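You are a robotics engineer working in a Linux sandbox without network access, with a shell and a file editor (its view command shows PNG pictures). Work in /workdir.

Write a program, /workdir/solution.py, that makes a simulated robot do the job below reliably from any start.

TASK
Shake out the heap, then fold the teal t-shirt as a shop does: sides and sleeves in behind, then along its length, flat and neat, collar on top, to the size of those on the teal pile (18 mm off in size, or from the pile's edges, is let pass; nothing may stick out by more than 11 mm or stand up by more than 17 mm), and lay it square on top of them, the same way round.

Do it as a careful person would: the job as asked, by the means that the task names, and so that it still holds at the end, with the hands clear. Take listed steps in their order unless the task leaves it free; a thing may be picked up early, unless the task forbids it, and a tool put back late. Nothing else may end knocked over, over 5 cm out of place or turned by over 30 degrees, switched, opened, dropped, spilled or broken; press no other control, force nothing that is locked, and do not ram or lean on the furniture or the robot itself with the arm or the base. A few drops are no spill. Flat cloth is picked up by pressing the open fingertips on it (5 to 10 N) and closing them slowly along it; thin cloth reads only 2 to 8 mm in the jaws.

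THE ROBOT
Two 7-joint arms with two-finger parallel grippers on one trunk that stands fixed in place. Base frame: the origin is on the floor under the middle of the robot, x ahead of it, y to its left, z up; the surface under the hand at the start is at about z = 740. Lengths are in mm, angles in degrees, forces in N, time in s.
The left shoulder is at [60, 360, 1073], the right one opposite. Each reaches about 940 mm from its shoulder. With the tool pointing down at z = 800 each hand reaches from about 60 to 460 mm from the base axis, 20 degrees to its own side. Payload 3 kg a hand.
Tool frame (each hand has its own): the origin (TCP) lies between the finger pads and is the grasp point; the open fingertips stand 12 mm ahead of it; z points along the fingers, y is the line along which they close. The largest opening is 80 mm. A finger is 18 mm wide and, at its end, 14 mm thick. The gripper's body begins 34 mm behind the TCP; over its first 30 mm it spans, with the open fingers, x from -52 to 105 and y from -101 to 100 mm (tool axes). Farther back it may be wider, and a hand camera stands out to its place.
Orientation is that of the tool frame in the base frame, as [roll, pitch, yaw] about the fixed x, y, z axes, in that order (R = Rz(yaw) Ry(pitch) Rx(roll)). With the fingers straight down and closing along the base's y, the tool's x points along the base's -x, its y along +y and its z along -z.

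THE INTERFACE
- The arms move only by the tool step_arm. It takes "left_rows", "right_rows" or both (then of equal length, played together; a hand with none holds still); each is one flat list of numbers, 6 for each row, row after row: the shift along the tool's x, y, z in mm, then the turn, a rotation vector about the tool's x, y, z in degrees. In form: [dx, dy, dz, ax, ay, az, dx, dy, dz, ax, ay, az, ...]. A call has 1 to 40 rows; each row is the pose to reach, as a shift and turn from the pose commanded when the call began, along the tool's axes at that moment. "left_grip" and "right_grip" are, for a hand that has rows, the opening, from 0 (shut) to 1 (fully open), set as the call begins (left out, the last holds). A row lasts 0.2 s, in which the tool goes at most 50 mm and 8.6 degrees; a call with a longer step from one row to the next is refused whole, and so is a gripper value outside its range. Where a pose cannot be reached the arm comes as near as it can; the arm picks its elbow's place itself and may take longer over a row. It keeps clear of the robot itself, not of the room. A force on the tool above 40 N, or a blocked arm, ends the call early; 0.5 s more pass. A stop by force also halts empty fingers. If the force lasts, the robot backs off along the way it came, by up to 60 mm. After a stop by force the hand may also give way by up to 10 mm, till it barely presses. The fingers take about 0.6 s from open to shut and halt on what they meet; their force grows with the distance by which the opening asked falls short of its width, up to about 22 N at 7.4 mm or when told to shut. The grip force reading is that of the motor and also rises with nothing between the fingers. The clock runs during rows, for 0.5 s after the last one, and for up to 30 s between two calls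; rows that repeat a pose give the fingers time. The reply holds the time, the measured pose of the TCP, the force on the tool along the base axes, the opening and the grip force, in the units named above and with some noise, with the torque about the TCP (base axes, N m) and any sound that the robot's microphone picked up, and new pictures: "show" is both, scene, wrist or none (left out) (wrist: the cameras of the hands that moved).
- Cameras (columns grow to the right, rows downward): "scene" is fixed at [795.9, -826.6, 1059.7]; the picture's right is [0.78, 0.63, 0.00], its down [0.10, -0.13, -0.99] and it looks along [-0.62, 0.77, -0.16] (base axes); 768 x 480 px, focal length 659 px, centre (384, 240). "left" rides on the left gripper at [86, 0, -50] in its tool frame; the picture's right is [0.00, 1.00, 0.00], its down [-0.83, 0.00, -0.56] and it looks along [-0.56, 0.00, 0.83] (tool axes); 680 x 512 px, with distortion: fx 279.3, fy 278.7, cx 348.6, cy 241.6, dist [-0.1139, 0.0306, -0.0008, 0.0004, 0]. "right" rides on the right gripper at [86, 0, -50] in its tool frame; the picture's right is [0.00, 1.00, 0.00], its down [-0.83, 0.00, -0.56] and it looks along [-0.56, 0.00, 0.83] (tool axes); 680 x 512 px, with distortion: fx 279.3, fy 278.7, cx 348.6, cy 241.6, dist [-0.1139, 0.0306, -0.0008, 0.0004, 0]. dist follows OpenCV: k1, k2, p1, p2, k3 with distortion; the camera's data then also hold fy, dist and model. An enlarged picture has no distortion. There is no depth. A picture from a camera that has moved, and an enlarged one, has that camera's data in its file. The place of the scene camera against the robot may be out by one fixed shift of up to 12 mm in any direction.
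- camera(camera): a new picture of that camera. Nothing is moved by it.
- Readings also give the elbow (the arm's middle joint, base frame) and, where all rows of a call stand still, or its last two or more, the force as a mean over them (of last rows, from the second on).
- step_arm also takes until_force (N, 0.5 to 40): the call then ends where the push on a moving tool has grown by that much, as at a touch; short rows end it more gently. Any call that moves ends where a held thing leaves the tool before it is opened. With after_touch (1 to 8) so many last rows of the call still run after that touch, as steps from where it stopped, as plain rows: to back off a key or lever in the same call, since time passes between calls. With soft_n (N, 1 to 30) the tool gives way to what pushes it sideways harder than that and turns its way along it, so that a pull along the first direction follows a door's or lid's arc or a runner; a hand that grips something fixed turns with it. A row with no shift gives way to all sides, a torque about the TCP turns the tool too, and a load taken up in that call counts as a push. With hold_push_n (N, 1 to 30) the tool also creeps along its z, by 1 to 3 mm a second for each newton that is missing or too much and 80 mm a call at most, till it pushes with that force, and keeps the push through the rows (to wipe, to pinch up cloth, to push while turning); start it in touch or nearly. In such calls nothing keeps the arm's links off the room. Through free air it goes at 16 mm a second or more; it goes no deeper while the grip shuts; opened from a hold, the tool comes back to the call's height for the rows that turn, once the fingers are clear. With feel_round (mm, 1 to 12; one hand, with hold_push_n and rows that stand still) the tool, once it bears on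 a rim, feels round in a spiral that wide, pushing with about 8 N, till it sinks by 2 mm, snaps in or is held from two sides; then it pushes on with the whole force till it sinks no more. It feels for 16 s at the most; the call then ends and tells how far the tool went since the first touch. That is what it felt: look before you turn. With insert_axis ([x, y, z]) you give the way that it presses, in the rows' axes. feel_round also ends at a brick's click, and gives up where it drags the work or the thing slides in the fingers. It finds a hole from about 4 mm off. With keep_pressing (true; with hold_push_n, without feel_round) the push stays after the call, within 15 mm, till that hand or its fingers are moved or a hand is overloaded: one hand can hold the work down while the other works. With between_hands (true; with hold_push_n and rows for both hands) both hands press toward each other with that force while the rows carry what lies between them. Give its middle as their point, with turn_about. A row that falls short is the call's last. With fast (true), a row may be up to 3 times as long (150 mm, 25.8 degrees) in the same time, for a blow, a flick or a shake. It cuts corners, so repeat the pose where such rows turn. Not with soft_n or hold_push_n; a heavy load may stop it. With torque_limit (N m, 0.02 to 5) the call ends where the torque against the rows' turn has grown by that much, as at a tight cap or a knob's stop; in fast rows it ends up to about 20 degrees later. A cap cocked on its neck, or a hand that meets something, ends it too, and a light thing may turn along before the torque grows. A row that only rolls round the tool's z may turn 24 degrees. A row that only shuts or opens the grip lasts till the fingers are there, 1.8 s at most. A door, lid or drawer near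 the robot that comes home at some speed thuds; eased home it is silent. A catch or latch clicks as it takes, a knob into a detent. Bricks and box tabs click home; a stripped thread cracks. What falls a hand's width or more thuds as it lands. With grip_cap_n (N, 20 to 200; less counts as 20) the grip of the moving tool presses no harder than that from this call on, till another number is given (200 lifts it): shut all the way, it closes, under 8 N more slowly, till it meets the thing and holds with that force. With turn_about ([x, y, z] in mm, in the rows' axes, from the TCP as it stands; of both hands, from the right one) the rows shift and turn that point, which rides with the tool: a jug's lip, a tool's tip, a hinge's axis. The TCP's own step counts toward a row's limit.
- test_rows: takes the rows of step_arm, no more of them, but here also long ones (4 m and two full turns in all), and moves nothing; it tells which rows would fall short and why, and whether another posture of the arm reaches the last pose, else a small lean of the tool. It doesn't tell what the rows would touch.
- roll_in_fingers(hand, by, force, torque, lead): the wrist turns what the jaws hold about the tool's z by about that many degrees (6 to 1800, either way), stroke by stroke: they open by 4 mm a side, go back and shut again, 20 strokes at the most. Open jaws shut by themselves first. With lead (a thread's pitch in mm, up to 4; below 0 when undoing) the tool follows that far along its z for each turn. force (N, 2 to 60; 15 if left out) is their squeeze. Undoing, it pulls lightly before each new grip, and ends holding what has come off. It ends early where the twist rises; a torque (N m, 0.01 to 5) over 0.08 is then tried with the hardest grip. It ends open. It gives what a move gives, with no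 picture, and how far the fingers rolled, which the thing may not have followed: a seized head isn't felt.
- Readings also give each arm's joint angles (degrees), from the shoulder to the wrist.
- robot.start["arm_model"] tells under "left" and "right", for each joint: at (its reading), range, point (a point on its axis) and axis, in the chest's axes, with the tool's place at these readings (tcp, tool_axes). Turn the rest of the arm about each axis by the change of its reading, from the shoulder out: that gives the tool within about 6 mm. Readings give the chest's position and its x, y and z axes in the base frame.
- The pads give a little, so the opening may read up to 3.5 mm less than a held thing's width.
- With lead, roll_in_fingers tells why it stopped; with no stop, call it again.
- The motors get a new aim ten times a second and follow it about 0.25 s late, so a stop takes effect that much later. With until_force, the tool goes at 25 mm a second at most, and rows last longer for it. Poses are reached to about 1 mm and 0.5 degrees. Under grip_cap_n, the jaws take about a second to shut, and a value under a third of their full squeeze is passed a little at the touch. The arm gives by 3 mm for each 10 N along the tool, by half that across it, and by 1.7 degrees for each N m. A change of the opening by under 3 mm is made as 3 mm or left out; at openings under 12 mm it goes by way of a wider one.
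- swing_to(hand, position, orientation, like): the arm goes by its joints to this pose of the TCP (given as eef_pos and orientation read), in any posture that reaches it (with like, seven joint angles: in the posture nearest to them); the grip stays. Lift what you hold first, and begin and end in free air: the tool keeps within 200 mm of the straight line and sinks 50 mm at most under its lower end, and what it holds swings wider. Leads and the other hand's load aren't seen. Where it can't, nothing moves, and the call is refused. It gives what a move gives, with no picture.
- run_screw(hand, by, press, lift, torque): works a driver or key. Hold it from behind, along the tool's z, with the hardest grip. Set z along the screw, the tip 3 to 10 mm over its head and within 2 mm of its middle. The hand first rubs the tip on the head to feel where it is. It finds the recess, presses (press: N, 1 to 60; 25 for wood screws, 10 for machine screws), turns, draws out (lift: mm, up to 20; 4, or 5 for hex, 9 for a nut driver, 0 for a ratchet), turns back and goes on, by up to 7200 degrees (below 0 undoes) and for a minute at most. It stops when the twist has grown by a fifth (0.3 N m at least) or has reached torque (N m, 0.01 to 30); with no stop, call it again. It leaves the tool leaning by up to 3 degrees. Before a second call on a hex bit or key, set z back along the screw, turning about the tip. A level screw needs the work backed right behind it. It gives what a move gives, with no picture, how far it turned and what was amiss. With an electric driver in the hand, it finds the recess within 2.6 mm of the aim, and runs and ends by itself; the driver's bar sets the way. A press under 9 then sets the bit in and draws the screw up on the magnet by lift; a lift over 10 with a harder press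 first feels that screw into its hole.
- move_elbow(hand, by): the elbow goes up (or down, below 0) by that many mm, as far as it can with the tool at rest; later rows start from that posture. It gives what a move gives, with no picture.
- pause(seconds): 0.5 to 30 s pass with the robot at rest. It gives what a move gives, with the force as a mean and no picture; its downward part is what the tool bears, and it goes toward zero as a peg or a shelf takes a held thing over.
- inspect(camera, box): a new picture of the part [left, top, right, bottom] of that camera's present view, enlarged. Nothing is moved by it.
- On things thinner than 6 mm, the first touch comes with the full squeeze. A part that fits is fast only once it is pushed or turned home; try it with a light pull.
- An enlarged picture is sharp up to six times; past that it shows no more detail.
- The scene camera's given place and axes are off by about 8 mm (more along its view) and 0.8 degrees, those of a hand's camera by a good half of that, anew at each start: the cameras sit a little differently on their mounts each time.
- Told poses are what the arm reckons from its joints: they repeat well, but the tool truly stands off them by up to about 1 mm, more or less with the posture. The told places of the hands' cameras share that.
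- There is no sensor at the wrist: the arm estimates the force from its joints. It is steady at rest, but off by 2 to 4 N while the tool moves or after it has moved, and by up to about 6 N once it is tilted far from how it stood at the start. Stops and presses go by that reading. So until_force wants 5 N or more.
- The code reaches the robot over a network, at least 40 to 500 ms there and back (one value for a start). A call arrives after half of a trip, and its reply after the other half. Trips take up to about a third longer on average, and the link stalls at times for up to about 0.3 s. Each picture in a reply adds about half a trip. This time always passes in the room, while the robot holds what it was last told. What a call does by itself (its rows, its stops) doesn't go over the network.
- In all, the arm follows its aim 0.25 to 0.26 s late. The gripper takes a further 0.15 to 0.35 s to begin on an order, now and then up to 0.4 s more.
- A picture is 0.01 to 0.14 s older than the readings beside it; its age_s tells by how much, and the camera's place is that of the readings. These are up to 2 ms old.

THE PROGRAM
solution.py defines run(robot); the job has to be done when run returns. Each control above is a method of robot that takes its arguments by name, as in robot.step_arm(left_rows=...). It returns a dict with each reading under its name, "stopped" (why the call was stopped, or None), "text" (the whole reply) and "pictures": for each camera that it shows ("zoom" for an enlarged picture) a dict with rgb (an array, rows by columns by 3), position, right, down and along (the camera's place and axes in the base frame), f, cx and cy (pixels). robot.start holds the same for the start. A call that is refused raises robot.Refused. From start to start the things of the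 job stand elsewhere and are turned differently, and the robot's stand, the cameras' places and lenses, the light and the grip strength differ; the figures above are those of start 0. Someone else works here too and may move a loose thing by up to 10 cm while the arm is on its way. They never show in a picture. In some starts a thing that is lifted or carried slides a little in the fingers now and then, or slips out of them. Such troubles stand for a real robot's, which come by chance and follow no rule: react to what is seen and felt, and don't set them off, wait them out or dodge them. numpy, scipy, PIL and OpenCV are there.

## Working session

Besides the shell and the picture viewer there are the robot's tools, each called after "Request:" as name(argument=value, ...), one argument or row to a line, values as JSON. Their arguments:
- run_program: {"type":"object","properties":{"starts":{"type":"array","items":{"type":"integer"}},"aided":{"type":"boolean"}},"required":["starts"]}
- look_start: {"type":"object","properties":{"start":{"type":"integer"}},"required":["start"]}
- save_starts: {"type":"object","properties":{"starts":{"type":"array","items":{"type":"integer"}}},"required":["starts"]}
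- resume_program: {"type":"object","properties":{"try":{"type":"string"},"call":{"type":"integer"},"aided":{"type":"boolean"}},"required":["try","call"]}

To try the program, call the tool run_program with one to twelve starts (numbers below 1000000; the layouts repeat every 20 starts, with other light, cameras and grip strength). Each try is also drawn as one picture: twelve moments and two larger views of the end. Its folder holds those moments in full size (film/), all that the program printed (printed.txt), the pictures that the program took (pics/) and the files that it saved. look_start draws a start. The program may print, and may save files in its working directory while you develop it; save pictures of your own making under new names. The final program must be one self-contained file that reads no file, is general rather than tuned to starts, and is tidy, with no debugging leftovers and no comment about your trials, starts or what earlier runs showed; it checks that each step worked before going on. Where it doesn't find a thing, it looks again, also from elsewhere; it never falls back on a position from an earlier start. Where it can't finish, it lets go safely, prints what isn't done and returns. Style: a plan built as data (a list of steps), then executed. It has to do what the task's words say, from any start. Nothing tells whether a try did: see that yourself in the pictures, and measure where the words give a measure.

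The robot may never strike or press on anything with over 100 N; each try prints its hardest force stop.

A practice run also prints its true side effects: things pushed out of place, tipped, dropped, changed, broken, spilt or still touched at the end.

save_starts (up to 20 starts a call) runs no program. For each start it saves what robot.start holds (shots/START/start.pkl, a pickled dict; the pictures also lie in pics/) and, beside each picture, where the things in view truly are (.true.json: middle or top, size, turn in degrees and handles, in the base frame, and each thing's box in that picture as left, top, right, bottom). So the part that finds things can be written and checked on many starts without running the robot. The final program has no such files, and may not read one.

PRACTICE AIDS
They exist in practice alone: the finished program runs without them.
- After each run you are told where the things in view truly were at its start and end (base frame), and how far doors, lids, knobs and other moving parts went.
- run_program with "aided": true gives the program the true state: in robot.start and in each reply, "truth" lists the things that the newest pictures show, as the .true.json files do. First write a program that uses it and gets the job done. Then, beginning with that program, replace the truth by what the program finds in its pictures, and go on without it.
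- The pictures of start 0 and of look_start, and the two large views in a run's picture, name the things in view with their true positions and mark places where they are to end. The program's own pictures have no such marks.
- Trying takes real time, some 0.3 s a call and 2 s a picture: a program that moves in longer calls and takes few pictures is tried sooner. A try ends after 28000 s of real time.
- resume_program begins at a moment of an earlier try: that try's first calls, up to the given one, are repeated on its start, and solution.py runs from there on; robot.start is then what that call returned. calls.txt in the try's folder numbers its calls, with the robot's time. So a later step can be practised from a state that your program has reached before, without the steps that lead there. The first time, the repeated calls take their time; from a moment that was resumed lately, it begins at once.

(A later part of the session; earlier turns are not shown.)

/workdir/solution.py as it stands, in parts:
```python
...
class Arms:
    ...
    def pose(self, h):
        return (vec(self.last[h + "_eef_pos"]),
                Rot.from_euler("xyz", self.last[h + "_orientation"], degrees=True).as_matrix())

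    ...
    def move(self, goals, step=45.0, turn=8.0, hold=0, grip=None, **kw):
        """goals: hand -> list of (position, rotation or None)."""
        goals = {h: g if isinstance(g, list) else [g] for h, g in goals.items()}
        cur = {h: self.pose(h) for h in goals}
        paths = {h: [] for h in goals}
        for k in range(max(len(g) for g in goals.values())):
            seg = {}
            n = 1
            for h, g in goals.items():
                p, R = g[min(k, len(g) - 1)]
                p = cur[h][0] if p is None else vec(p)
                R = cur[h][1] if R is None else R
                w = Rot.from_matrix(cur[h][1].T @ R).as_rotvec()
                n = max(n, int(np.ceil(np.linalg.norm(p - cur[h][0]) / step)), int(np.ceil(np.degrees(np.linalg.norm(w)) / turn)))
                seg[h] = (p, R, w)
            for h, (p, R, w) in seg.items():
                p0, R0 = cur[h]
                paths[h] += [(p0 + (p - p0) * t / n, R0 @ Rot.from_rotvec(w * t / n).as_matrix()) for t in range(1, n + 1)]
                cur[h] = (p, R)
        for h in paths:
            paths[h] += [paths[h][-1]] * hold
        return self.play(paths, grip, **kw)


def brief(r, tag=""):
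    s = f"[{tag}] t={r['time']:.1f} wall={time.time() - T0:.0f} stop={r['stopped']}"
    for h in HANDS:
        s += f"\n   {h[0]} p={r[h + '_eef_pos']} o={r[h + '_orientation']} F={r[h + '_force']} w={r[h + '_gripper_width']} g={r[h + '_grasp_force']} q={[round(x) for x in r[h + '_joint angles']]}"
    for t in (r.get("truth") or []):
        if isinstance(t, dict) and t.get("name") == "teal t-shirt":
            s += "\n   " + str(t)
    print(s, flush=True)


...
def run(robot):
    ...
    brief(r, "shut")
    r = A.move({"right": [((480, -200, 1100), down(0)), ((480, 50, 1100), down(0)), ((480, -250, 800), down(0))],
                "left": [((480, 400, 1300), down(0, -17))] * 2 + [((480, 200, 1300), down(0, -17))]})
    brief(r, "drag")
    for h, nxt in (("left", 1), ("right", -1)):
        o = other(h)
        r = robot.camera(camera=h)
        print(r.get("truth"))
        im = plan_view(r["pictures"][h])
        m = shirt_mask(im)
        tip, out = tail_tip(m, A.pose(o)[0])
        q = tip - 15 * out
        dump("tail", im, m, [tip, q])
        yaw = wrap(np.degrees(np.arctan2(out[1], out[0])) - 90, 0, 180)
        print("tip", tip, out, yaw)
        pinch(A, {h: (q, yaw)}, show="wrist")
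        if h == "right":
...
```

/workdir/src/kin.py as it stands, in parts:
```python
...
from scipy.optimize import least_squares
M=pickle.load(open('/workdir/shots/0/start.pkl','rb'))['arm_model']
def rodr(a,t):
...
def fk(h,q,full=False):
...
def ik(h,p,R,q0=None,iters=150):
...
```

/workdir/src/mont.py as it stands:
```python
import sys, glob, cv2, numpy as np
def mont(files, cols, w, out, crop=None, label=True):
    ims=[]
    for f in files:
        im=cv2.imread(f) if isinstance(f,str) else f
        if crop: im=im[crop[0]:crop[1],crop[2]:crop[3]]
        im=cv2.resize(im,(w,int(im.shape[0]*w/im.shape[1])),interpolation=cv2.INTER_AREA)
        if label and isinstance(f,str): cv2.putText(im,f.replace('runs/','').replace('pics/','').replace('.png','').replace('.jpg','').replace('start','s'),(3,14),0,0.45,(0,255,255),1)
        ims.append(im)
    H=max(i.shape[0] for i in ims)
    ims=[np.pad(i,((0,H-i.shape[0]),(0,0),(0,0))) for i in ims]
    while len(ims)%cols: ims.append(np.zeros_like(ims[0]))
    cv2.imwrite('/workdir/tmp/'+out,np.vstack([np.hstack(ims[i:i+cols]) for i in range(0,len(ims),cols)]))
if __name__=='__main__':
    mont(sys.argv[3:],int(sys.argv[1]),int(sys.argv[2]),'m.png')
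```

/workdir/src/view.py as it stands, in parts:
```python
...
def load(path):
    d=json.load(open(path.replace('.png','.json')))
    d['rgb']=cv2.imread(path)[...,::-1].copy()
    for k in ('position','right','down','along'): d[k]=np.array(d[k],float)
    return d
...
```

View /workdir/tmp/m.png

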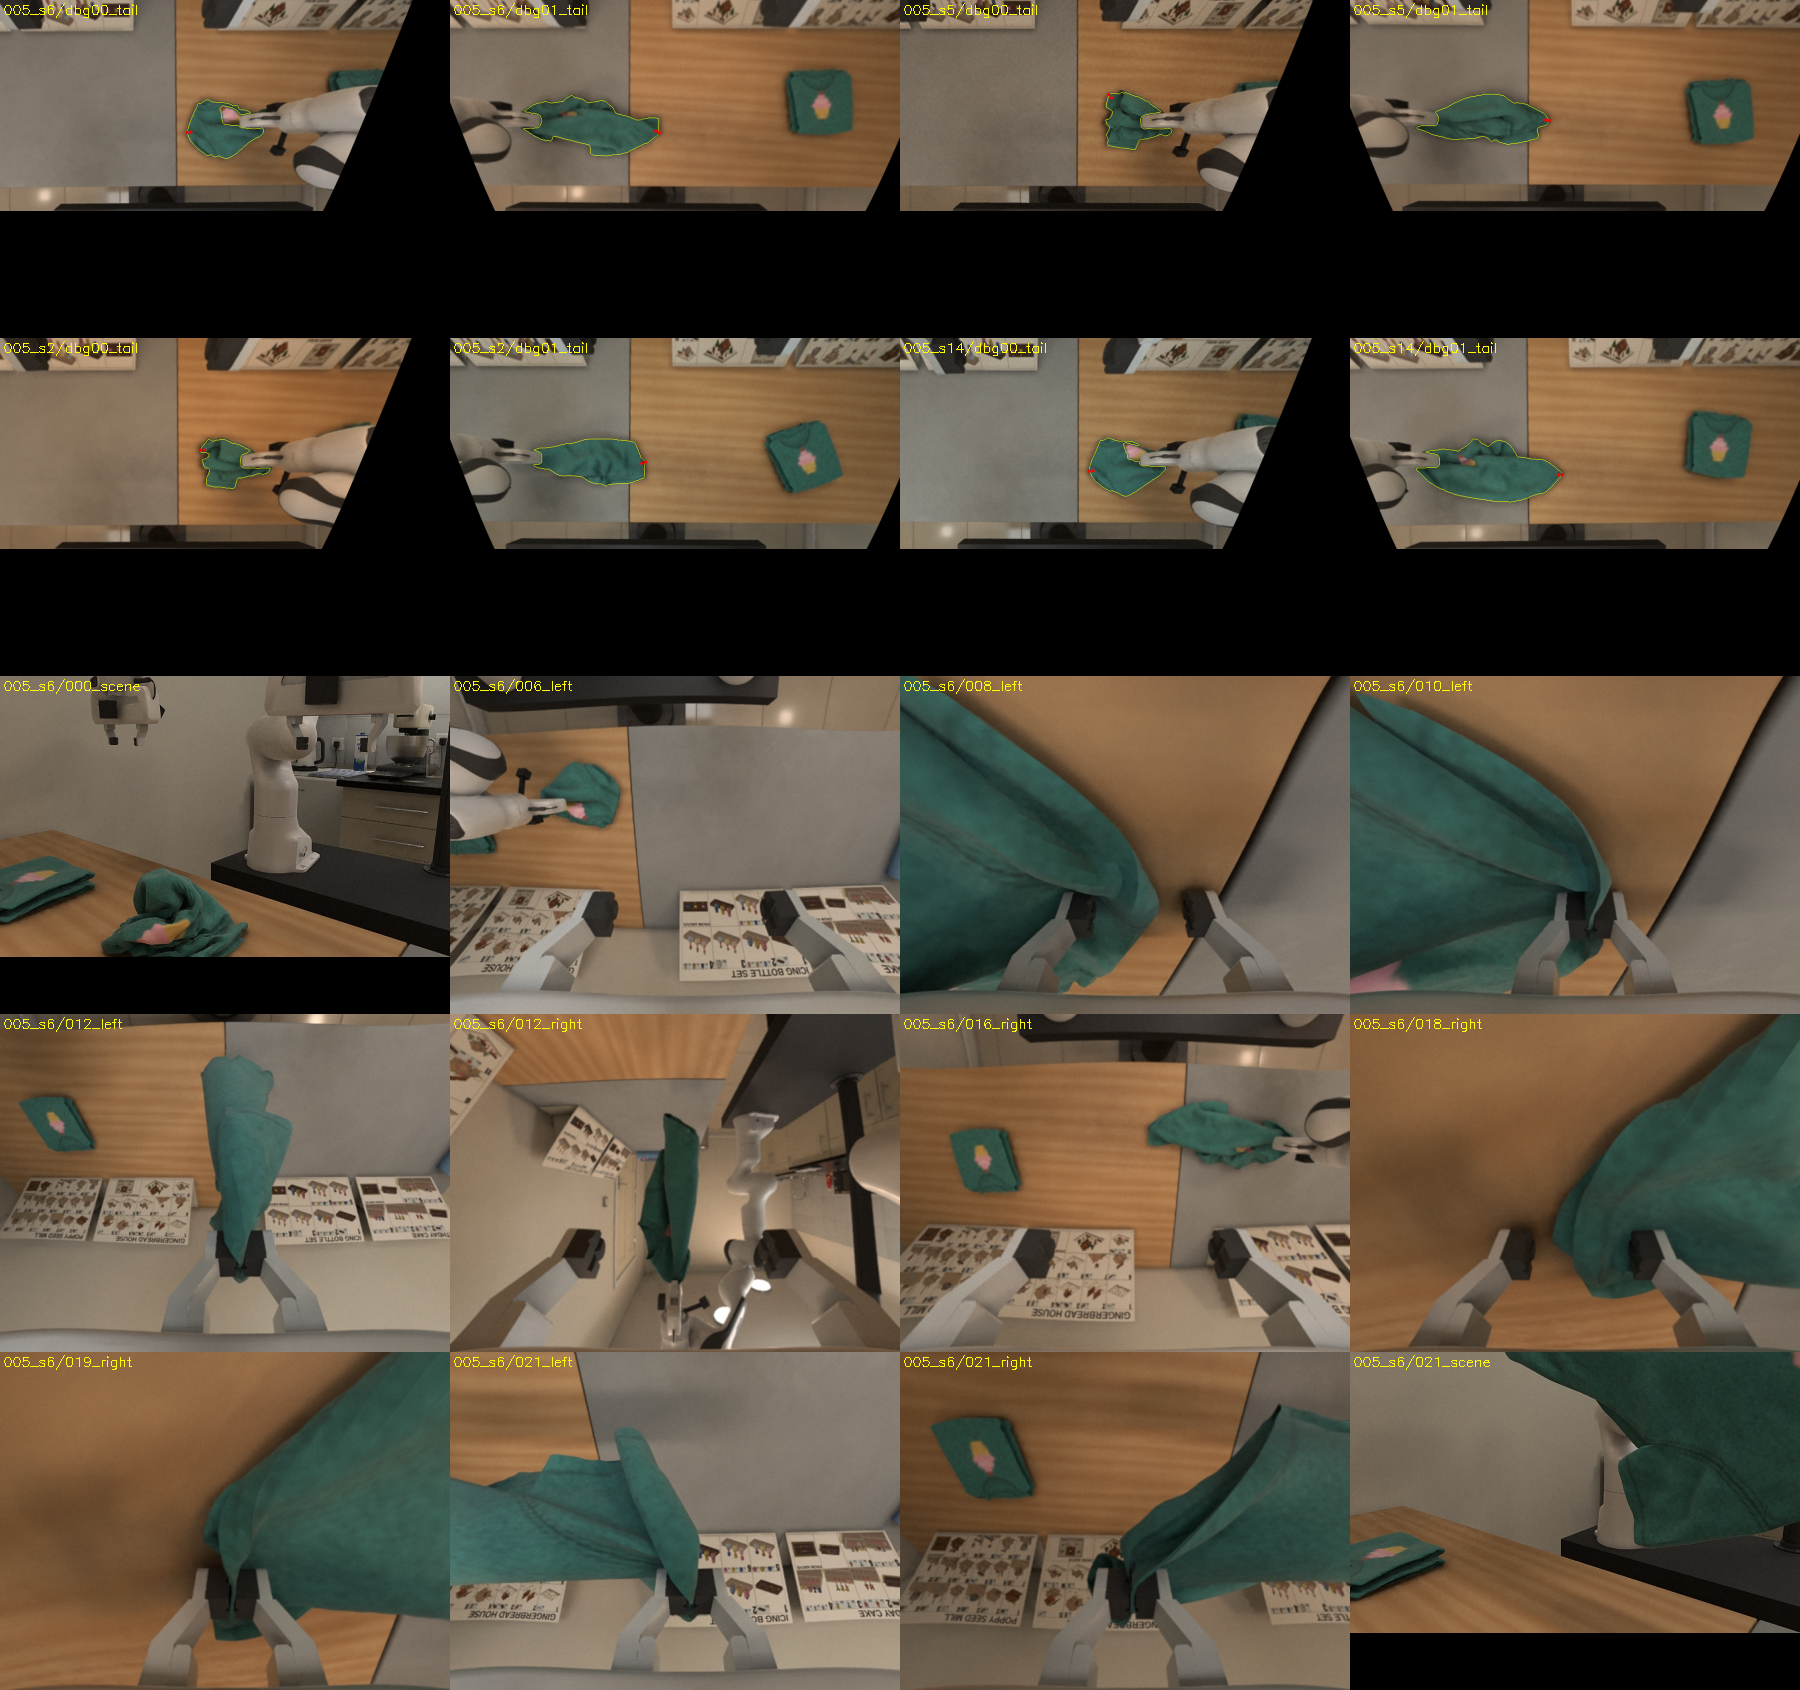

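```bash
cd /workdir; cat > src/lib.py <<'EOF'
import time, json
import numpy as np
import cv2
from scipy import ndimage as ndi
from scipy.spatial.transform import Rotation as Rot

HANDS = ("left", "right")
SIDE = {"left": 1, "right": -1}
TABLE = 740.0
T0 = time.time()


def log(*a):
    with open("log.txt", "a") as f:
        print(*a, file=f)


def vec(*a):
    return np.array(a if len(a) > 1 else a[0], float)


def unit(v):
    v = np.asarray(v, float)
    return v / np.linalg.norm(v)


def rot(axis, deg):
    return Rot.from_rotvec(np.radians(deg) * unit(axis)).as_matrix()


def wrap(a, centre=0.0, period=360.0):
    return (a - centre + period / 2) % period - period / 2 + centre


def heading(v):
    return float(np.degrees(np.arctan2(v[1], v[0])))


def other(h):
    return "left" if h == "right" else "right"


def at(xy, z):
    return vec(xy[0], xy[1], z)


DOWN = np.diag([-1.0, 1.0, -1.0])


def down(yaw=0.0, pitch=0.0, roll=0.0):
    return rot((0, 0, 1), yaw) @ rot((0, 1, 0), -pitch) @ rot((1, 0, 0), roll) @ DOWN


def lean(R, toward, deg):
    """Lean the fingertips toward a level direction."""
    return rot(np.cross((toward[0], toward[1], 0), (0, 0, 1)), deg) @ R if deg else R


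def yaw_of(h, R):
    z = R[:, 2]
    ax = np.cross(z, (0, 0, -1))
    if np.linalg.norm(ax) > 1e-6:
        R = rot(ax, np.degrees(np.arccos(np.clip(-z[2], -1, 1)))) @ R
    return wrap(heading(-R[:, 0]), -60 * SIDE[h])


class Arms:
    def __init__(self, robot):
        self.robot = robot
        self.last = robot.start
        self.cmd = {h: self.pose(h) for h in HANDS}
        self.truth = None
        self.n = 0

    def pose(self, h):
        return (vec(self.last[h + "_eef_pos"]),
                Rot.from_euler("xyz", self.last[h + "_orientation"], degrees=True).as_matrix())

    def note(self, r):
        self.n += 1
        for t in (r.get("truth") or []):
            if t.get("name") == "teal t-shirt":
                self.truth = t

    def picture(self, cam):
        r = self.robot.camera(camera=cam)
        self.note(r)
        return r["pictures"][cam]

    def rows(self, h, poses):
        p0, R0 = self.cmd[h]
        out = []
        for p, R in poses:
            out += list(R0.T @ (p - p0)) + list(Rot.from_matrix(R0.T @ R).as_rotvec(degrees=True))
        return [round(float(x), 2) for x in out]

    def sync(self, h, aim, exact):
        p, R = self.pose(h)
        w = Rot.from_matrix(aim[1].T @ R).as_rotvec()
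        force = vec(self.last[h + "_force"])
        p = p - 0.2 * force * (np.linalg.norm(force) > 4)
        if np.linalg.norm(w) > np.radians(2):
            self.cmd[h] = (p, R)
        else:
            gain = 0.6 if exact and np.linalg.norm(p - aim[0]) < 5 else 1.0
            self.cmd[h] = (aim[0] + gain * (p - aim[0]), aim[1] @ Rot.from_rotvec(0.25 * w).as_matrix())

    def play(self, paths, grip=None, tag="", **kw):
        n = len(next(iter(paths.values())))
        size = int(np.ceil(n / np.ceil(n / 40)))
        for i in range(0, n, size):
            args = {h + "_rows": self.rows(h, p[i:i + size]) for h, p in paths.items()}
            for h, g in (grip or {}).items():
                args[h + "_grip"] = g
            r = self.last = self.robot.step_arm(**args, **kw)
            self.note(r)
            s = f"#{self.n} {tag} t={r['time']:.1f} wall={time.time() - T0:.0f} stop={r['stopped']}"
            for h in paths:
                aim = paths[h][i:i + size][-1]
                self.sync(h, aim, not r["stopped"] and "hold_push_n" not in kw)
                p, R = self.pose(h)
                s += (f"\n   {h[0]} p={r[h + '_eef_pos']} err={np.linalg.norm(p - aim[0]):.1f}/{np.degrees(Rot.from_matrix(R.T @ aim[1]).magnitude()):.1f} F={r[h + '_force']} w={r[h + '_gripper_width']} q={[round(x) for x in r[h + '_joint angles']]}")
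            extra = [l for l in r["text"].split("\n") if not l.startswith(("time", "left", "right", "chest"))]
            log(s, *extra)
            if self.truth:
                log("   T", [[round(x) for x in c] for c in self.truth["own_corners"] + [self.truth["neck"]]], self.truth["lies_open"], self.truth["top_z"])
            if r["stopped"]:
                break
        return self.last

    def path(self, goals, step=45.0, turn=8.0, hold=0):
        goals = {h: g if isinstance(g, list) else [g] for h, g in goals.items()}
        cur = {h: self.cmd[h] for h in goals}
        paths = {h: [] for h in goals}
        for k in range(max(len(g) for g in goals.values())):
            seg = {}
            n = 1
            for h, g in goals.items():
                p, R = g[min(k, len(g) - 1)]
                p = cur[h][0] if p is None else vec(p)
                R = cur[h][1] if R is None else R
                y0, y1 = yaw_of(h, cur[h][1]), yaw_of(h, R)
                t0 = Rot.from_matrix(cur[h][1] @ down(y0).T).as_rotvec()
                t1 = Rot.from_matrix(R @ down(y1).T).as_rotvec()
                angle = np.hypot(y1 - y0, np.degrees(np.linalg.norm(t1 - t0)))
                if abs(y1 - y0) > 1:
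                    angle *= 1.0 + 0.25 * min(1.0, max(np.linalg.norm(t0), np.linalg.norm(t1)))
                n = max(n, int(np.ceil(np.linalg.norm(p - cur[h][0]) / step)), int(np.ceil(angle / turn)))
                seg[h] = (p, R, y0, y1, t0, t1)
            for h, (p, R, y0, y1, t0, t1) in seg.items():
                p0 = cur[h][0]
                for s in np.arange(1, n + 1) / n:
                    paths[h].append((p0 + (p - p0) * s, Rot.from_rotvec(t0 + (t1 - t0) * s).as_matrix() @ down(y0 + (y1 - y0) * s)))
                cur[h] = (p, R)
        for h in paths:
            paths[h] += [paths[h][-1]] * hold
        return paths

    def move(self, goals, step=45.0, turn=8.0, hold=0, **kw):
        return self.play(self.path(goals, step, turn, hold), **kw)

    def width(self, h):
        return self.last[h + "_gripper_width"]
EOF
cat > src/vis.py <<'EOF'


# ---------------------------------------------------------------- vision
X0, X1, Y0, Y1, PX = 150.0, 950.0, -1000.0, 700.0, 2.0


def project(p, P):
    Q = P - p["position"]
    z = Q @ p["along"]
    x, y = Q @ p["right"] / z, Q @ p["down"] / z
    if p.get("dist") is not None:
        k1, k2, p1, p2, k3 = p["dist"]
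        r2 = x * x + y * y
        g = 1 + k1 * r2 + k2 * r2 ** 2 + k3 * r2 ** 3
        x, y = x * g + 2 * p1 * x * y + p2 * (r2 + 2 * x * x), y * g + p1 * (r2 + 2 * y * y) + 2 * p2 * x * y
    return np.where(z > 0, p["f"] * x + p["cx"], -1e4), p.get("fy", p["f"]) * y + p["cy"]


def plan_view(p, z=TABLE + 4):
    X, Y = np.meshgrid(np.arange(X1, X0, -PX), np.arange(Y1, Y0, -PX), indexing="ij")
    u, v = project(p, np.stack([X, Y, np.full_like(X, z)], -1))
    return cv2.remap(p["rgb"], u.astype("f4"), v.astype("f4"), cv2.INTER_LINEAR)


def to_xy(rc):
    return vec(X1, Y1) - PX * np.asarray(rc, float)


def to_px(xy):
    r, c = (vec(X1, Y1) - np.asarray(xy)[:2]) / PX
    return int(round(c)), int(round(r))


def teal(im):
    f = cv2.GaussianBlur(im, (0, 0), 0.8).astype(float)
    return (f[..., 1] - f[..., 0]) > 0.16 * (f[..., 1] + f[..., 0]) / 2 + 3


def shirt_mask(im):
    m = ndi.binary_opening(teal(im))
    m[:, int((Y1 + 480) / PX):] = False
    lab, n = ndi.label(m)
    big = 1 + np.argmax(np.bincount(lab.ravel())[1:])
    return ndi.binary_fill_holes(lab == big)


NSAVE = [0]


def dump(name, im, mask=None, pts=(), truth=None):
    im = im.copy()
    if mask is not None:
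        cv2.drawContours(im, cv2.findContours(mask.astype("u1"), cv2.RETR_EXTERNAL, cv2.CHAIN_APPROX_NONE)[0], -1, (255, 255, 0), 1)
    for q in pts:
        cv2.circle(im, to_px(q), 3, (255, 0, 0), -1)
    if truth:
        for q, s in zip(truth["own_corners"] + [truth["neck"]], ("H1", "H2", "S1", "S2", "N")):
            cv2.drawMarker(im, to_px(q), (255, 255, 255), 0, 5)
            cv2.putText(im, s, tuple(np.add(to_px(q), 4)), 0, 0.4, (255, 255, 255))
        json.dump(truth, open(f"dbg{NSAVE[0]:02d}_{name}.json", "w"))
    cv2.imwrite(f"dbg{NSAVE[0]:02d}_{name}.png", im[..., ::-1])
    NSAVE[0] += 1


def tail_tip(mask, origin):
    P = to_xy(np.argwhere(mask))
    d = np.linalg.norm(P - origin[:2], axis=1)
    tip = P[np.argmax(d)]
    return tip, outward(mask, tip)


def outward(mask, tip, r=45):
    P = to_xy(np.argwhere(mask))
    d = np.linalg.norm(P - tip[:2], axis=1)
    return unit(tip[:2] - P[d < d.min() + r].mean(0))
EOF
cat > src/e3.py <<'EOF'


LOOK = {"left": ((470, 0, 1330), down(0, -17)), "right": ((470, 0, 1330), down(0, -17))}
PARK = {h: ((380, 420 * SIDE[h], 1100), down(-30 * SIDE[h])) for h in HANDS}


def pinch(A, jobs, opening=0.6):
    """jobs: hand -> (xy, yaw)"""
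    A.move({h: [(at(q, 840), down(yaw)), (at(q, TABLE + 24), down(yaw))] for h, (q, yaw) in jobs.items()}, grip={h: opening for h in jobs}, tag="hover")
    A.move({h: (at(q, TABLE + 18), down(yaw)) for h, (q, yaw) in jobs.items()}, hold=2, hold_push_n=6, tag="touch")
    A.move({h: (None, None) for h in jobs}, grip={h: 0 for h in jobs}, hold_push_n=6, tag="shut")


def close_yaw(h, out, centre):
    return wrap(heading(out) - 90, centre, 180)


def look(A, name, h="right"):
    A.move({h: LOOK[h], other(h): PARK[other(h)]}, grip={k: 1 for k in HANDS}, tag="look")
    im = plan_view(A.picture(h))
    m = shirt_mask(im)
    dump(name, im, m, truth=A.truth)
    return m


def spread(A, span, hang, away, taut=True):
    """Both hands hold: lift, stretch, shake, lay."""
    p = {h: A.cmd[h][0] for h in HANDS}
    turn = 90 - heading(p["left"] - p["right"])
    R = {h: down(yaw_of(h, A.cmd[h][1]) + turn) for h in HANDS}
    x0 = 330 if away else 600
    z = TABLE + hang + 60
    A.move({h: [(p[h] + (0, 0, 60), None), ((450, SIDE[h] * span / 2, z), R[h])] for h in HANDS}, tag="lift")
    if taut:
        A.move({h: ((450, SIDE[h] * (span / 2 + 70), z), R[h]) for h in HANDS}, step=5, until_force=5, tag="taut")
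        span = A.pose("left")[0][1] - A.pose("right")[0][1] - 14
        log("span", span)
    offs = [(0, 0), (50, 30), (-50, -10), (-50, -10), (50, 30), (50, 30), (-50, -10), (-50, -10), (40, 20), (0, 0)]
    A.play({h: [(vec(450 + dx, SIDE[h] * span / 2, z + dz), R[h]) for dx, dz in offs] for h in HANDS}, fast=True, tag="shake")
    if away:
        way = [(300, z, 0), (330, z - 80, 0), (300 + min(hang, 420), 800, 0), (790, TABLE + 22, 0)]
    else:
        way = [(720, z, 35), (700, z - 80, 35), (max(720 - hang, 360), 800, 0), (310, TABLE + 22, 0)]
    A.move({h: [((x, SIDE[h] * span / 2, zz), lean(R[h], (1, 0), t)) for x, zz, t in way] for h in HANDS}, tag="lay")
    A.move({h: [(None, None)] * 2 + [(A.cmd[h][0] + (0, 0, 70), None)] for h in HANDS}, grip={h: 0.6 for h in HANDS}, tag="release")


def take_pair(A, m, pts, inset=15):
    pts = sorted([vec(q[:2]) for q in pts], key=lambda q: -q[1])
    turn = 90 - heading(pts[0] - pts[1])
    jobs = {}
    for h, q in zip(HANDS, pts):
        out = outward(m, q)
        jobs[h] = (q - inset * out, close_yaw(h, out, -60 * SIDE[h] - turn / 2))
    pinch(A, jobs)


def run(robot):
    A = Arms(robot)
    A.note(robot.start)
    c = A.truth["centre"]
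    A.move({"left": ((480, 300, 1300), down(0, -17)), "right": [((c[0], c[1], 1000), down(0)), ((c[0], c[1], 810), down(0))]})
    A.move({"right": (None, None)}, grip={"right": 0}, tag="shut")
    A.move({"right": [((480, -200, 1150), down(0)), ((480, 50, 1100), down(0)), ((480, -280, 790), down(0))],
            "left": [((480, 400, 1300), down(0, -17))] * 2 + [((480, 150, 1300), down(0, -17))]}, tag="drag")
    for h in HANDS:
        o, s = other(h), SIDE[h]
        im = plan_view(A.picture(h))
        m = shirt_mask(im)
        tip, out = tail_tip(m, A.pose(o)[0])
        q = tip - 12 * out
        dump("tail", im, m, [tip, q], A.truth)
        pinch(A, {h: (q, close_yaw(h, out, 0))})
        if h == "right":
            break
        A.move({o: [(None, None)] * 2 + [((480, -s * 400, 1000), down(0))]}, grip={o: 1}, tag="let go")
        A.move({h: [((450, -s * 50, 1000), down(0)), ((420, -s * 50, 1330), down(0)), ((450, -s * 100, 1260), down(0)), ((480, s * 380, 790), down(0))],
                o: [((400, -s * 480, 1150), down(0))] * 3 + [((480, -s * 150, 1300), down(0, -17))]}, tag="drag")
    spread(A, 440, 340, False)
    m = look(A, "diag")
    take_pair(A, m, A.truth["own_corners"][2:])
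    spread(A, 420, 420, False)
    m = look(A, "sleeves")
    take_pair(A, m, A.truth["own_corners"][:2])
    spread(A, 240, 500, A.truth["neck"][0] % 2 < 1)
    m = look(A, "hem")
EOF
cat > src/mock.py <<'EOF'
"""Dry run: checks row limits, reach and Python errors with a flat picture of the table."""
import sys, os, pickle, runpy, json
sys.path.insert(0,'/workdir/src')
import numpy as np, cv2
from scipy.spatial.transform import Rotation as Rot
import kin
class Refused(Exception): pass
class Mock:
    Refused=Refused
    def __init__(s, textures, truth=None):
        s.start=pickle.load(open('/workdir/shots/0/start.pkl','rb'))
        s.start['truth']=json.load(open('/workdir/shots/0/pics/000_right.true.json'))['things']
        s.tex=textures; s.k=0; s.t=0; s.n=0
        s.P={h:np.array(s.start[h+'_eef_pos']) for h in('left','right')}
        s.R={h:Rot.from_euler('xyz',s.start[h+'_orientation'],degrees=True).as_matrix() for h in s.P}
        s.q={h:np.array(s.start[h+'_joint angles']) for h in s.P}
        s.w={h:80. for h in s.P}
    def reply(s,stopped=None):
        r={'stopped':stopped,'text':'','time':s.t,'pictures':{},'truth':s.start['truth']}
        for h in s.P:
            r.update({h+'_eef_pos':list(s.P[h].round(1)),h+'_orientation':list(Rot.from_matrix(s.R[h]).as_euler('xyz',degrees=True)),h+'_force':[0,0,0],h+'_gripper_width':s.w[h],h+'_grasp_force':20,h+'_joint angles':list(s.q[h])})
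        return r
    def step_arm(s,fast=False,show=None,until_force=None,**kw):
        s.n+=1; n=0; paths={}
        for h in s.P:
            rows=kw.get(h+'_rows')
            if rows is None:
                assert h+'_grip' not in kw,'grip without rows'
                continue
            rows=np.array(rows).reshape(-1,6); assert 1<=len(rows)<=40; assert n in(0,len(rows)); n=len(rows)
            if h+'_grip' in kw: assert 0<=kw[h+'_grip']<=1; s.w[h]=max(3.5,80*kw[h+'_grip'])
            paths[h]=[(s.P[h]+s.R[h]@r[:3],s.R[h]@Rot.from_rotvec(r[3:],degrees=True).as_matrix()) for r in rows]
        worst={}; close=1e9
        for i in range(n):
            for h in paths:
                p,R=paths[h][i]
                d=np.linalg.norm(p-s.P[h]); a=np.degrees(Rot.from_matrix(s.R[h].T@R).magnitude())
                assert d<=50*(3 if fast else 1)+.01 and a<=8.6*(3 if fast else 1),(s.n,h,i,d,a)
                q,e,ea=kin.ik(h,p,R,s.q[h]*[1,1,.9,1,.9,1,1],40)
                if e>2 or ea>1: worst[h]=max(worst.get(h,(0,)),(round(e),round(ea),i,list(p.round()),list(q.round())))
                s.P[h],s.R[h],s.q[h]=p,R,q
            close=min(close,s.gap())
        if worst: print('call',s.n,'unreachable',str(worst).replace('np.float64',''))
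        if close<40: print('call',s.n,'arms close',round(close))
        s.t+=0.2*n+0.8
        r=s.reply()
        if show in('wrist','both'):
            for h in paths: r['pictures'][h]=s.pic(h)
        return r
    def gap(s):
        S={}
        for h in s.P:
            P,T,pts,ax=kin.fk(h,s.q[h],True); b=[]
            for a,c,r in((pts[1],pts[3],75),(pts[3],pts[4],70),(pts[4],P-T[:,2]*210,60),(P-T[:,2]*210,P-T[:,2]*100,50)):
                b+=[(*(a+(c-a)*t),r) for t in np.linspace(0,1,5)]
            b+=[(*(P+T@[0,y,-65]),35) for y in(-70,-35,0,35,70)]+[(*(P+T@[90,0,-55]),22),(*P,15)]
            S[h]=np.array(b)
        a,b=S['left'],S['right']
        return (np.linalg.norm(a[:,None,:3]-b[None,:,:3],axis=2)-a[:,None,3]-b[None,:,3]).min()
    def pic(s,h):
        p=dict(s.start['pictures'][h]); R=s.R[h]
        p.update(position=s.P[h]+R@[86,0,-50],right=R@[0,1,0],down=R@[-.826,0,-.5635],along=R@[-.5635,0,.826])
        u,v=np.meshgrid(np.arange(680.),np.arange(512.))
        K=np.array([[p['f'],0,p['cx']],[0,p['fy'],p['cy']],[0,0,1]])
        n=cv2.undistortPoints(np.stack([u,v],-1).reshape(-1,1,2),K,p['dist']).reshape(512,680,2)
        d=n[...,:1]*p['right']+n[...,1:]*p['down']+p['along']
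        X=p['position']+d*((744-p['position'][2])/np.minimum(d[...,2:],-1e-3))
        tex=s.tex[min(s.k,len(s.tex)-1)]; s.k+=1
        p['rgb']=cv2.remap(tex,((700-X[...,1])/2).astype('f4'),((950-X[...,0])/2).astype('f4'),cv2.INTER_LINEAR,borderValue=(120,110,100))
        return p
    def camera(s,camera):
        s.n+=1; return {'pictures':{camera:s.pic(camera)},'truth':s.start['truth'],'stopped':None,'text':''}
    def pause(s,seconds): s.n+=1; s.t+=seconds; return s.reply()
if __name__=='__main__':
    tex=[cv2.imread(f)[...,::-1].copy() for f in sys.argv[1:]]
    os.makedirs('/workdir/tmp/mock',exist_ok=True); os.chdir('/workdir/tmp/mock'); os.system('rm -f *')
    m=Mock(tex); runpy.run_path('/workdir/solution.py')['run'](m); print('calls',m.n,'time',round(m.t))
EOF
cat src/lib.py src/vis.py src/e3.py > solution.py; python3 src/mock.py runs/005_start6/dbg0*.png
```

```text
call 21 arms close 12
call 22 arms close 12
call 23 arms close 12
call 24 arms close 12
call 31 arms close -52
call 32 arms close -47
call 33 arms close -46
call 34 arms close -47
calls 40 time 106
```

Request:
run_program(
  starts=[20,21,22,23,24,25,26,27,28,29,30,31],
  aided=true,
)

```text
start 20: the program ran to its end; ended at 109 s after 40 calls; force stops 0; side effects: none; picture: runs/006_start20/film.png
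truly, at the start (base frame, mm): teal t-shirt middle [497.0, -275.0, 775.0], its own corners (two of the hem, then the upper outer ends) [[416.0, -270.0, 742.0], [492.0, -252.0, 741.0], [514.0, -373.0, 741.0], [436.0, -202.0, 743.0]], the middle of its top edge [588.0, -328.0, 741.0], 17% lying open
truly, at the end (base frame, mm): teal t-shirt middle [504.0, -1.0, 747.0], its own corners (two of the hem, then the upper outer ends) [[316.0, 158.0, 765.0], [321.0, -153.0, 757.0], [603.0, -204.0, 741.0], [570.0, 162.0, 747.0]], the middle of its top edge [707.0, 3.0, 748.0], 78% lying open

start 21: the program ran to its end; ended at 125 s after 40 calls; force stops 1, the hardest at 40 N; side effects: none; picture: runs/006_start21/film.png
truly, at the start (base frame, mm): teal t-shirt middle [480.0, -295.0, 775.0], its own corners (two of the hem, then the upper outer ends) [[560.0, -299.0, 742.0], [484.0, -318.0, 741.0], [462.0, -197.0, 741.0], [540.0, -368.0, 743.0]], the middle of its top edge [388.0, -242.0, 741.0], 17% lying open; folded teal t-shirt middle [455.0, -744.0, 771.0], turned -90.0 degrees; folded teal t-shirt middle [464.0, -740.0, 750.0], turned -92.0 degrees
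truly, at the end (base frame, mm): teal t-shirt middle [559.0, 6.0, 744.0], its own corners (two of the hem, then the upper outer ends) [[796.0, 178.0, 756.0], [816.0, -148.0, 742.0], [463.0, -167.0, 741.0], [478.0, 183.0, 749.0]], the middle of its top edge [341.0, -4.0, 742.0], 92% lying open

start 22: the program ran to its end; ended at 124 s after 40 calls; force stops 0; side effects: none; picture: runs/006_start22/film.png
truly, at the start (base frame, mm): teal t-shirt middle [480.0, -295.0, 775.0], its own corners (two of the hem, then the upper outer ends) [[560.0, -299.0, 742.0], [484.0, -318.0, 741.0], [462.0, -197.0, 741.0], [540.0, -368.0, 743.0]], the middle of its top edge [388.0, -242.0, 741.0], 17% lying open; folded teal t-shirt middle [498.0, -617.0, 771.0], turned -68.0 degrees; folded teal t-shirt middle [506.0, -607.0, 750.0], turned -70.0 degrees
truly, at the end (base frame, mm): teal t-shirt middle [505.0, -3.0, 747.0], its own corners (two of the hem, then the upper outer ends) [[316.0, 156.0, 756.0], [313.0, -148.0, 760.0], [620.0, -202.0, 746.0], [576.0, 175.0, 754.0]], the middle of its top edge [720.0, 6.0, 745.0], 77% lying open

start 23: the program ran to its end; ended at 118 s after 40 calls; force stops 0; side effects: none; picture: runs/006_start23/film.png
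truly, at the start (base frame, mm): teal t-shirt middle [480.0, -295.0, 775.0], its own corners (two of the hem, then the upper outer ends) [[560.0, -299.0, 742.0], [484.0, -318.0, 741.0], [462.0, -197.0, 741.0], [540.0, -368.0, 743.0]], the middle of its top edge [388.0, -242.0, 741.0], 17% lying open; folded teal t-shirt middle [455.0, -730.0, 771.0], turned -115.0 degrees
truly, at the end (base frame, mm): teal t-shirt middle [550.0, -12.0, 744.0], its own corners (two of the hem, then the upper outer ends) [[794.0, 164.0, 742.0], [806.0, -165.0, 751.0], [453.0, -188.0, 741.0], [448.0, 182.0, 741.0]], the middle of its top edge [331.0, -25.0, 742.0], 93% lying open

start 24: the program crashed; ended at 66 s after 26 calls; force stops 0; side effects: class tee is still touched; picture: runs/006_start24/film.png
truly, at the start (base frame, mm): teal t-shirt middle [480.0, -295.0, 775.0], its own corners (two of the hem, then the upper outer ends) [[560.0, -299.0, 742.0], [484.0, -318.0, 741.0], [462.0, -197.0, 741.0], [540.0, -368.0, 743.0]], the middle of its top edge [388.0, -242.0, 741.0], 17% lying open; folded teal t-shirt middle [529.0, -652.0, 771.0], turned -72.0 degrees; folded teal t-shirt middle [538.0, -639.0, 750.0], turned -75.0 degrees
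truly, at the end (base frame, mm): teal t-shirt middle [407.0, 25.0, 761.0], its own corners (two of the hem, then the upper outer ends) [[626.0, 217.0, 742.0], [636.0, -138.0, 742.0], [341.0, -225.0, 816.0], [322.0, 248.0, 785.0]], the middle of its top edge [366.0, 4.0, 744.0], 69% lying open
Traceback (most recent call last):
  File "solution.py", line 320, in run
    spread(A, 420, 420, False)
    ~~~~~~^^^^^^^^^^^^^^^^^^^^
  File "solution.py", line 273, in spread
    A.move({h: ((450, SIDE[h] * (span / 2 + 70), z), R[h]) for h in HANDS}, step=5, until_force=5, tag="taut")
    ~~~~~~^^^^^^^^^^^^^^^^^^^^^^^^^^^^^^^^^^^^^^^^^^^^^^^^^^^^^^^^^^^^^^^^^^^^^^^^^^^^^^^^^^^^^^^^^^^^^^^^^^^^
  File "solution.py", line 160, in move
    return self.play(self.path(goals, step, turn, hold), **kw)
           ~~~~~~~~~^^^^^^^^^^^^^^^^^^^^^^^^^^^^^^^^^^^^^^^^^^
  File "solution.py", line 115, in play
    r = self.last = self.robot.step_arm(**args, **kw)
                    ~~~~~~~~~~~~~~~~~~~^^^^^^^^^^^^^^
Refused: row 1 steps farther than a row can; nothing moved

start 25: the program ran to its end; ended at 134 s after 40 calls; force stops 0; side effects: none; picture: runs/006_start25/film.png
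truly, at the start (base frame, mm): teal t-shirt middle [480.0, -295.0, 775.0], its own corners (two of the hem, then the upper outer ends) [[560.0, -299.0, 742.0], [484.0, -318.0, 741.0], [462.0, -197.0, 741.0], [540.0, -368.0, 743.0]], the middle of its top edge [388.0, -242.0, 741.0], 17% lying open; folded teal t-shirt middle [523.0, -676.0, 771.0], turned -83.0 degrees; folded teal t-shirt middle [535.0, -666.0, 750.0], turned -86.0 degrees
truly, at the end (base frame, mm): teal t-shirt middle [509.0, -10.0, 748.0], its own corners (two of the hem, then the upper outer ends) [[314.0, 139.0, 756.0], [318.0, -132.0, 759.0], [567.0, -189.0, 754.0], [639.0, 175.0, 750.0]], the middle of its top edge [720.0, -27.0, 742.0], 73% lying open

start 26: the program ran to its end; ended at 109 s after 40 calls; force stops 0; side effects: none; picture: runs/006_start26/film.png
truly, at the start (base frame, mm): teal t-shirt middle [497.0, -275.0, 775.0], its own corners (two of the hem, then the upper outer ends) [[416.0, -270.0, 742.0], [492.0, -252.0, 741.0], [514.0, -373.0, 741.0], [436.0, -202.0, 743.0]], the middle of its top edge [588.0, -328.0, 741.0], 17% lying open; folded teal t-shirt middle [564.0, -666.0, 771.0], turned -86.0 degrees; folded teal t-shirt middle [575.0, -658.0, 750.0], turned -88.0 degrees
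truly, at the end (base frame, mm): teal t-shirt middle [572.0, -10.0, 745.0], its own corners (two of the hem, then the upper outer ends) [[802.0, 159.0, 749.0], [801.0, -156.0, 743.0], [473.0, -188.0, 741.0], [436.0, 210.0, 746.0]], the middle of its top edge [359.0, -6.0, 742.0], 89% lying open

start 27: the program ran to its end; ended at 113 s after 40 calls; force stops 0; side effects: none; picture: runs/006_start27/film.png
truly, at the start (base frame, mm): teal t-shirt middle [480.0, -295.0, 775.0], its own corners (two of the hem, then the upper outer ends) [[560.0, -299.0, 742.0], [484.0, -318.0, 741.0], [462.0, -197.0, 741.0], [540.0, -368.0, 743.0]], the middle of its top edge [388.0, -242.0, 741.0], 17% lying open; folded teal t-shirt middle [489.0, -641.0, 771.0], turned -90.0 degrees; folded teal t-shirt middle [498.0, -637.0, 750.0], turned -93.0 degrees
truly, at the end (base frame, mm): teal t-shirt middle [556.0, -5.0, 745.0], its own corners (two of the hem, then the upper outer ends) [[793.0, 167.0, 742.0], [813.0, -150.0, 754.0], [428.0, -186.0, 741.0], [459.0, 173.0, 741.0]], the middle of its top edge [337.0, -16.0, 742.0], 92% lying open

start 28: the program ran to its end; ended at 135 s after 40 calls; force stops 0; side effects: none; picture: runs/006_start28/film.png
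truly, at the start (base frame, mm): teal t-shirt middle [497.0, -275.0, 775.0], its own corners (two of the hem, then the upper outer ends) [[416.0, -270.0, 742.0], [492.0, -252.0, 741.0], [514.0, -373.0, 741.0], [436.0, -202.0, 743.0]], the middle of its top edge [588.0, -328.0, 741.0], 17% lying open; folded teal t-shirt middle [520.0, -689.0, 771.0], turned -111.0 degrees; folded teal t-shirt middle [530.0, -686.0, 750.0], turned -113.0 degrees
truly, at the end (base frame, mm): teal t-shirt middle [567.0, 29.0, 745.0], its own corners (two of the hem, then the upper outer ends) [[815.0, 135.0, 752.0], [808.0, -126.0, 750.0], [462.0, -139.0, 741.0], [427.0, 110.0, 756.0]], the middle of its top edge [353.0, 46.0, 742.0], 83% lying open

start 29: the program ran to its end; ended at 125 s after 40 calls; force stops 0; side effects: none; picture: runs/006_start29/film.png
truly, at the start (base frame, mm): teal t-shirt middle [497.0, -275.0, 775.0], its own corners (two of the hem, then the upper outer ends) [[416.0, -270.0, 742.0], [492.0, -252.0, 741.0], [514.0, -373.0, 741.0], [436.0, -202.0, 743.0]], the middle of its top edge [588.0, -328.0, 741.0], 17% lying open; folded teal t-shirt middle [461.0, -733.0, 771.0], turned -96.0 degrees; folded teal t-shirt middle [470.0, -735.0, 750.0], turned -99.0 degrees
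truly, at the end (base frame, mm): teal t-shirt middle [512.0, 18.0, 746.0], its own corners (two of the hem, then the upper outer ends) [[313.0, 179.0, 761.0], [323.0, -147.0, 760.0], [606.0, -195.0, 741.0], [590.0, 168.0, 741.0]], the middle of its top edge [719.0, 27.0, 750.0], 81% lying open

start 30: the program crashed; ended at 94 s after 36 calls; force stops 0; side effects: none; picture: runs/006_start30/film.png
truly, at the start (base frame, mm): teal t-shirt middle [497.0, -275.0, 775.0], its own corners (two of the hem, then the upper outer ends) [[416.0, -270.0, 742.0], [492.0, -252.0, 741.0], [514.0, -373.0, 741.0], [436.0, -202.0, 743.0]], the middle of its top edge [588.0, -328.0, 741.0], 17% lying open; folded teal t-shirt middle [480.0, -622.0, 771.0], turned -99.0 degrees; folded teal t-shirt middle [489.0, -626.0, 750.0], turned -101.0 degrees
truly, at the end (base frame, mm): teal t-shirt middle [472.0, 279.0, 759.0], its own corners (two of the hem, then the upper outer ends) [[630.0, 308.0, 742.0], [495.0, 200.0, 742.0], [629.0, 283.0, 779.0], [306.0, 284.0, 774.0]], the middle of its top edge [358.0, 234.0, 742.0], 25% lying open; folded teal t-shirt middle [480.0, -622.0, 771.0], turned -99.0 degrees; folded teal t-shirt middle [489.0, -626.0, 750.0], turned -101.0 degrees
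Traceback (most recent call last):
  File "solution.py", line 323, in run
    spread(A, 240, 500, A.truth["neck"][0] % 2 < 1)
    ~~~~~~^^^^^^^^^^^^^^^^^^^^^^^^^^^^^^^^^^^^^^^^^
  File "solution.py", line 273, in spread
    A.move({h: ((450, SIDE[h] * (span / 2 + 70), z), R[h]) for h in HANDS}, step=5, until_force=5, tag="taut")
    ~~~~~~^^^^^^^^^^^^^^^^^^^^^^^^^^^^^^^^^^^^^^^^^^^^^^^^^^^^^^^^^^^^^^^^^^^^^^^^^^^^^^^^^^^^^^^^^^^^^^^^^^^^
  File "solution.py", line 160, in move
    return self.play(self.path(goals, step, turn, hold), **kw)
           ~~~~~~~~~^^^^^^^^^^^^^^^^^^^^^^^^^^^^^^^^^^^^^^^^^^
  File "solution.py", line 115, in play
    r = self.last = self.robot.step_arm(**args, **kw)
                    ~~~~~~~~~~~~~~~~~~~^^^^^^^^^^^^^^
Refused: row 1 steps farther than a row can; nothing moved

start 31: the program ran to its end; ended at 126 s after 40 calls; force stops 0; side effects: none; picture: runs/006_start31/film.png
truly, at the start (base frame, mm): teal t-shirt middle [480.0, -295.0, 775.0], its own corners (two of the hem, then the upper outer ends) [[560.0, -299.0, 742.0], [484.0, -318.0, 741.0], [462.0, -197.0, 741.0], [540.0, -368.0, 743.0]], the middle of its top edge [388.0, -242.0, 741.0], 17% lying open; folded teal t-shirt middle [481.0, -679.0, 771.0], turned -108.0 degrees; folded teal t-shirt middle [491.0, -678.0, 750.0], turned -111.0 degrees
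truly, at the end (base frame, mm): teal t-shirt middle [496.0, 5.0, 745.0], its own corners (two of the hem, then the upper outer ends) [[317.0, 172.0, 765.0], [316.0, -151.0, 754.0], [630.0, -182.0, 757.0], [577.0, 220.0, 742.0]], the middle of its top edge [712.0, -6.0, 742.0], 80% lying open
```

```bash
cd /workdir; python3 - <<'EOF'
import sys,glob; sys.path.insert(0,'src')
from mont import mont
fs=[]
for d in sorted(glob.glob('runs/006_*')): fs+=sorted(glob.glob(d+'/dbg*.png'))[2:]
mont(fs,6,330,'m.png',crop=(20,390,140,560))
EOF
```

```text
(no output)
```

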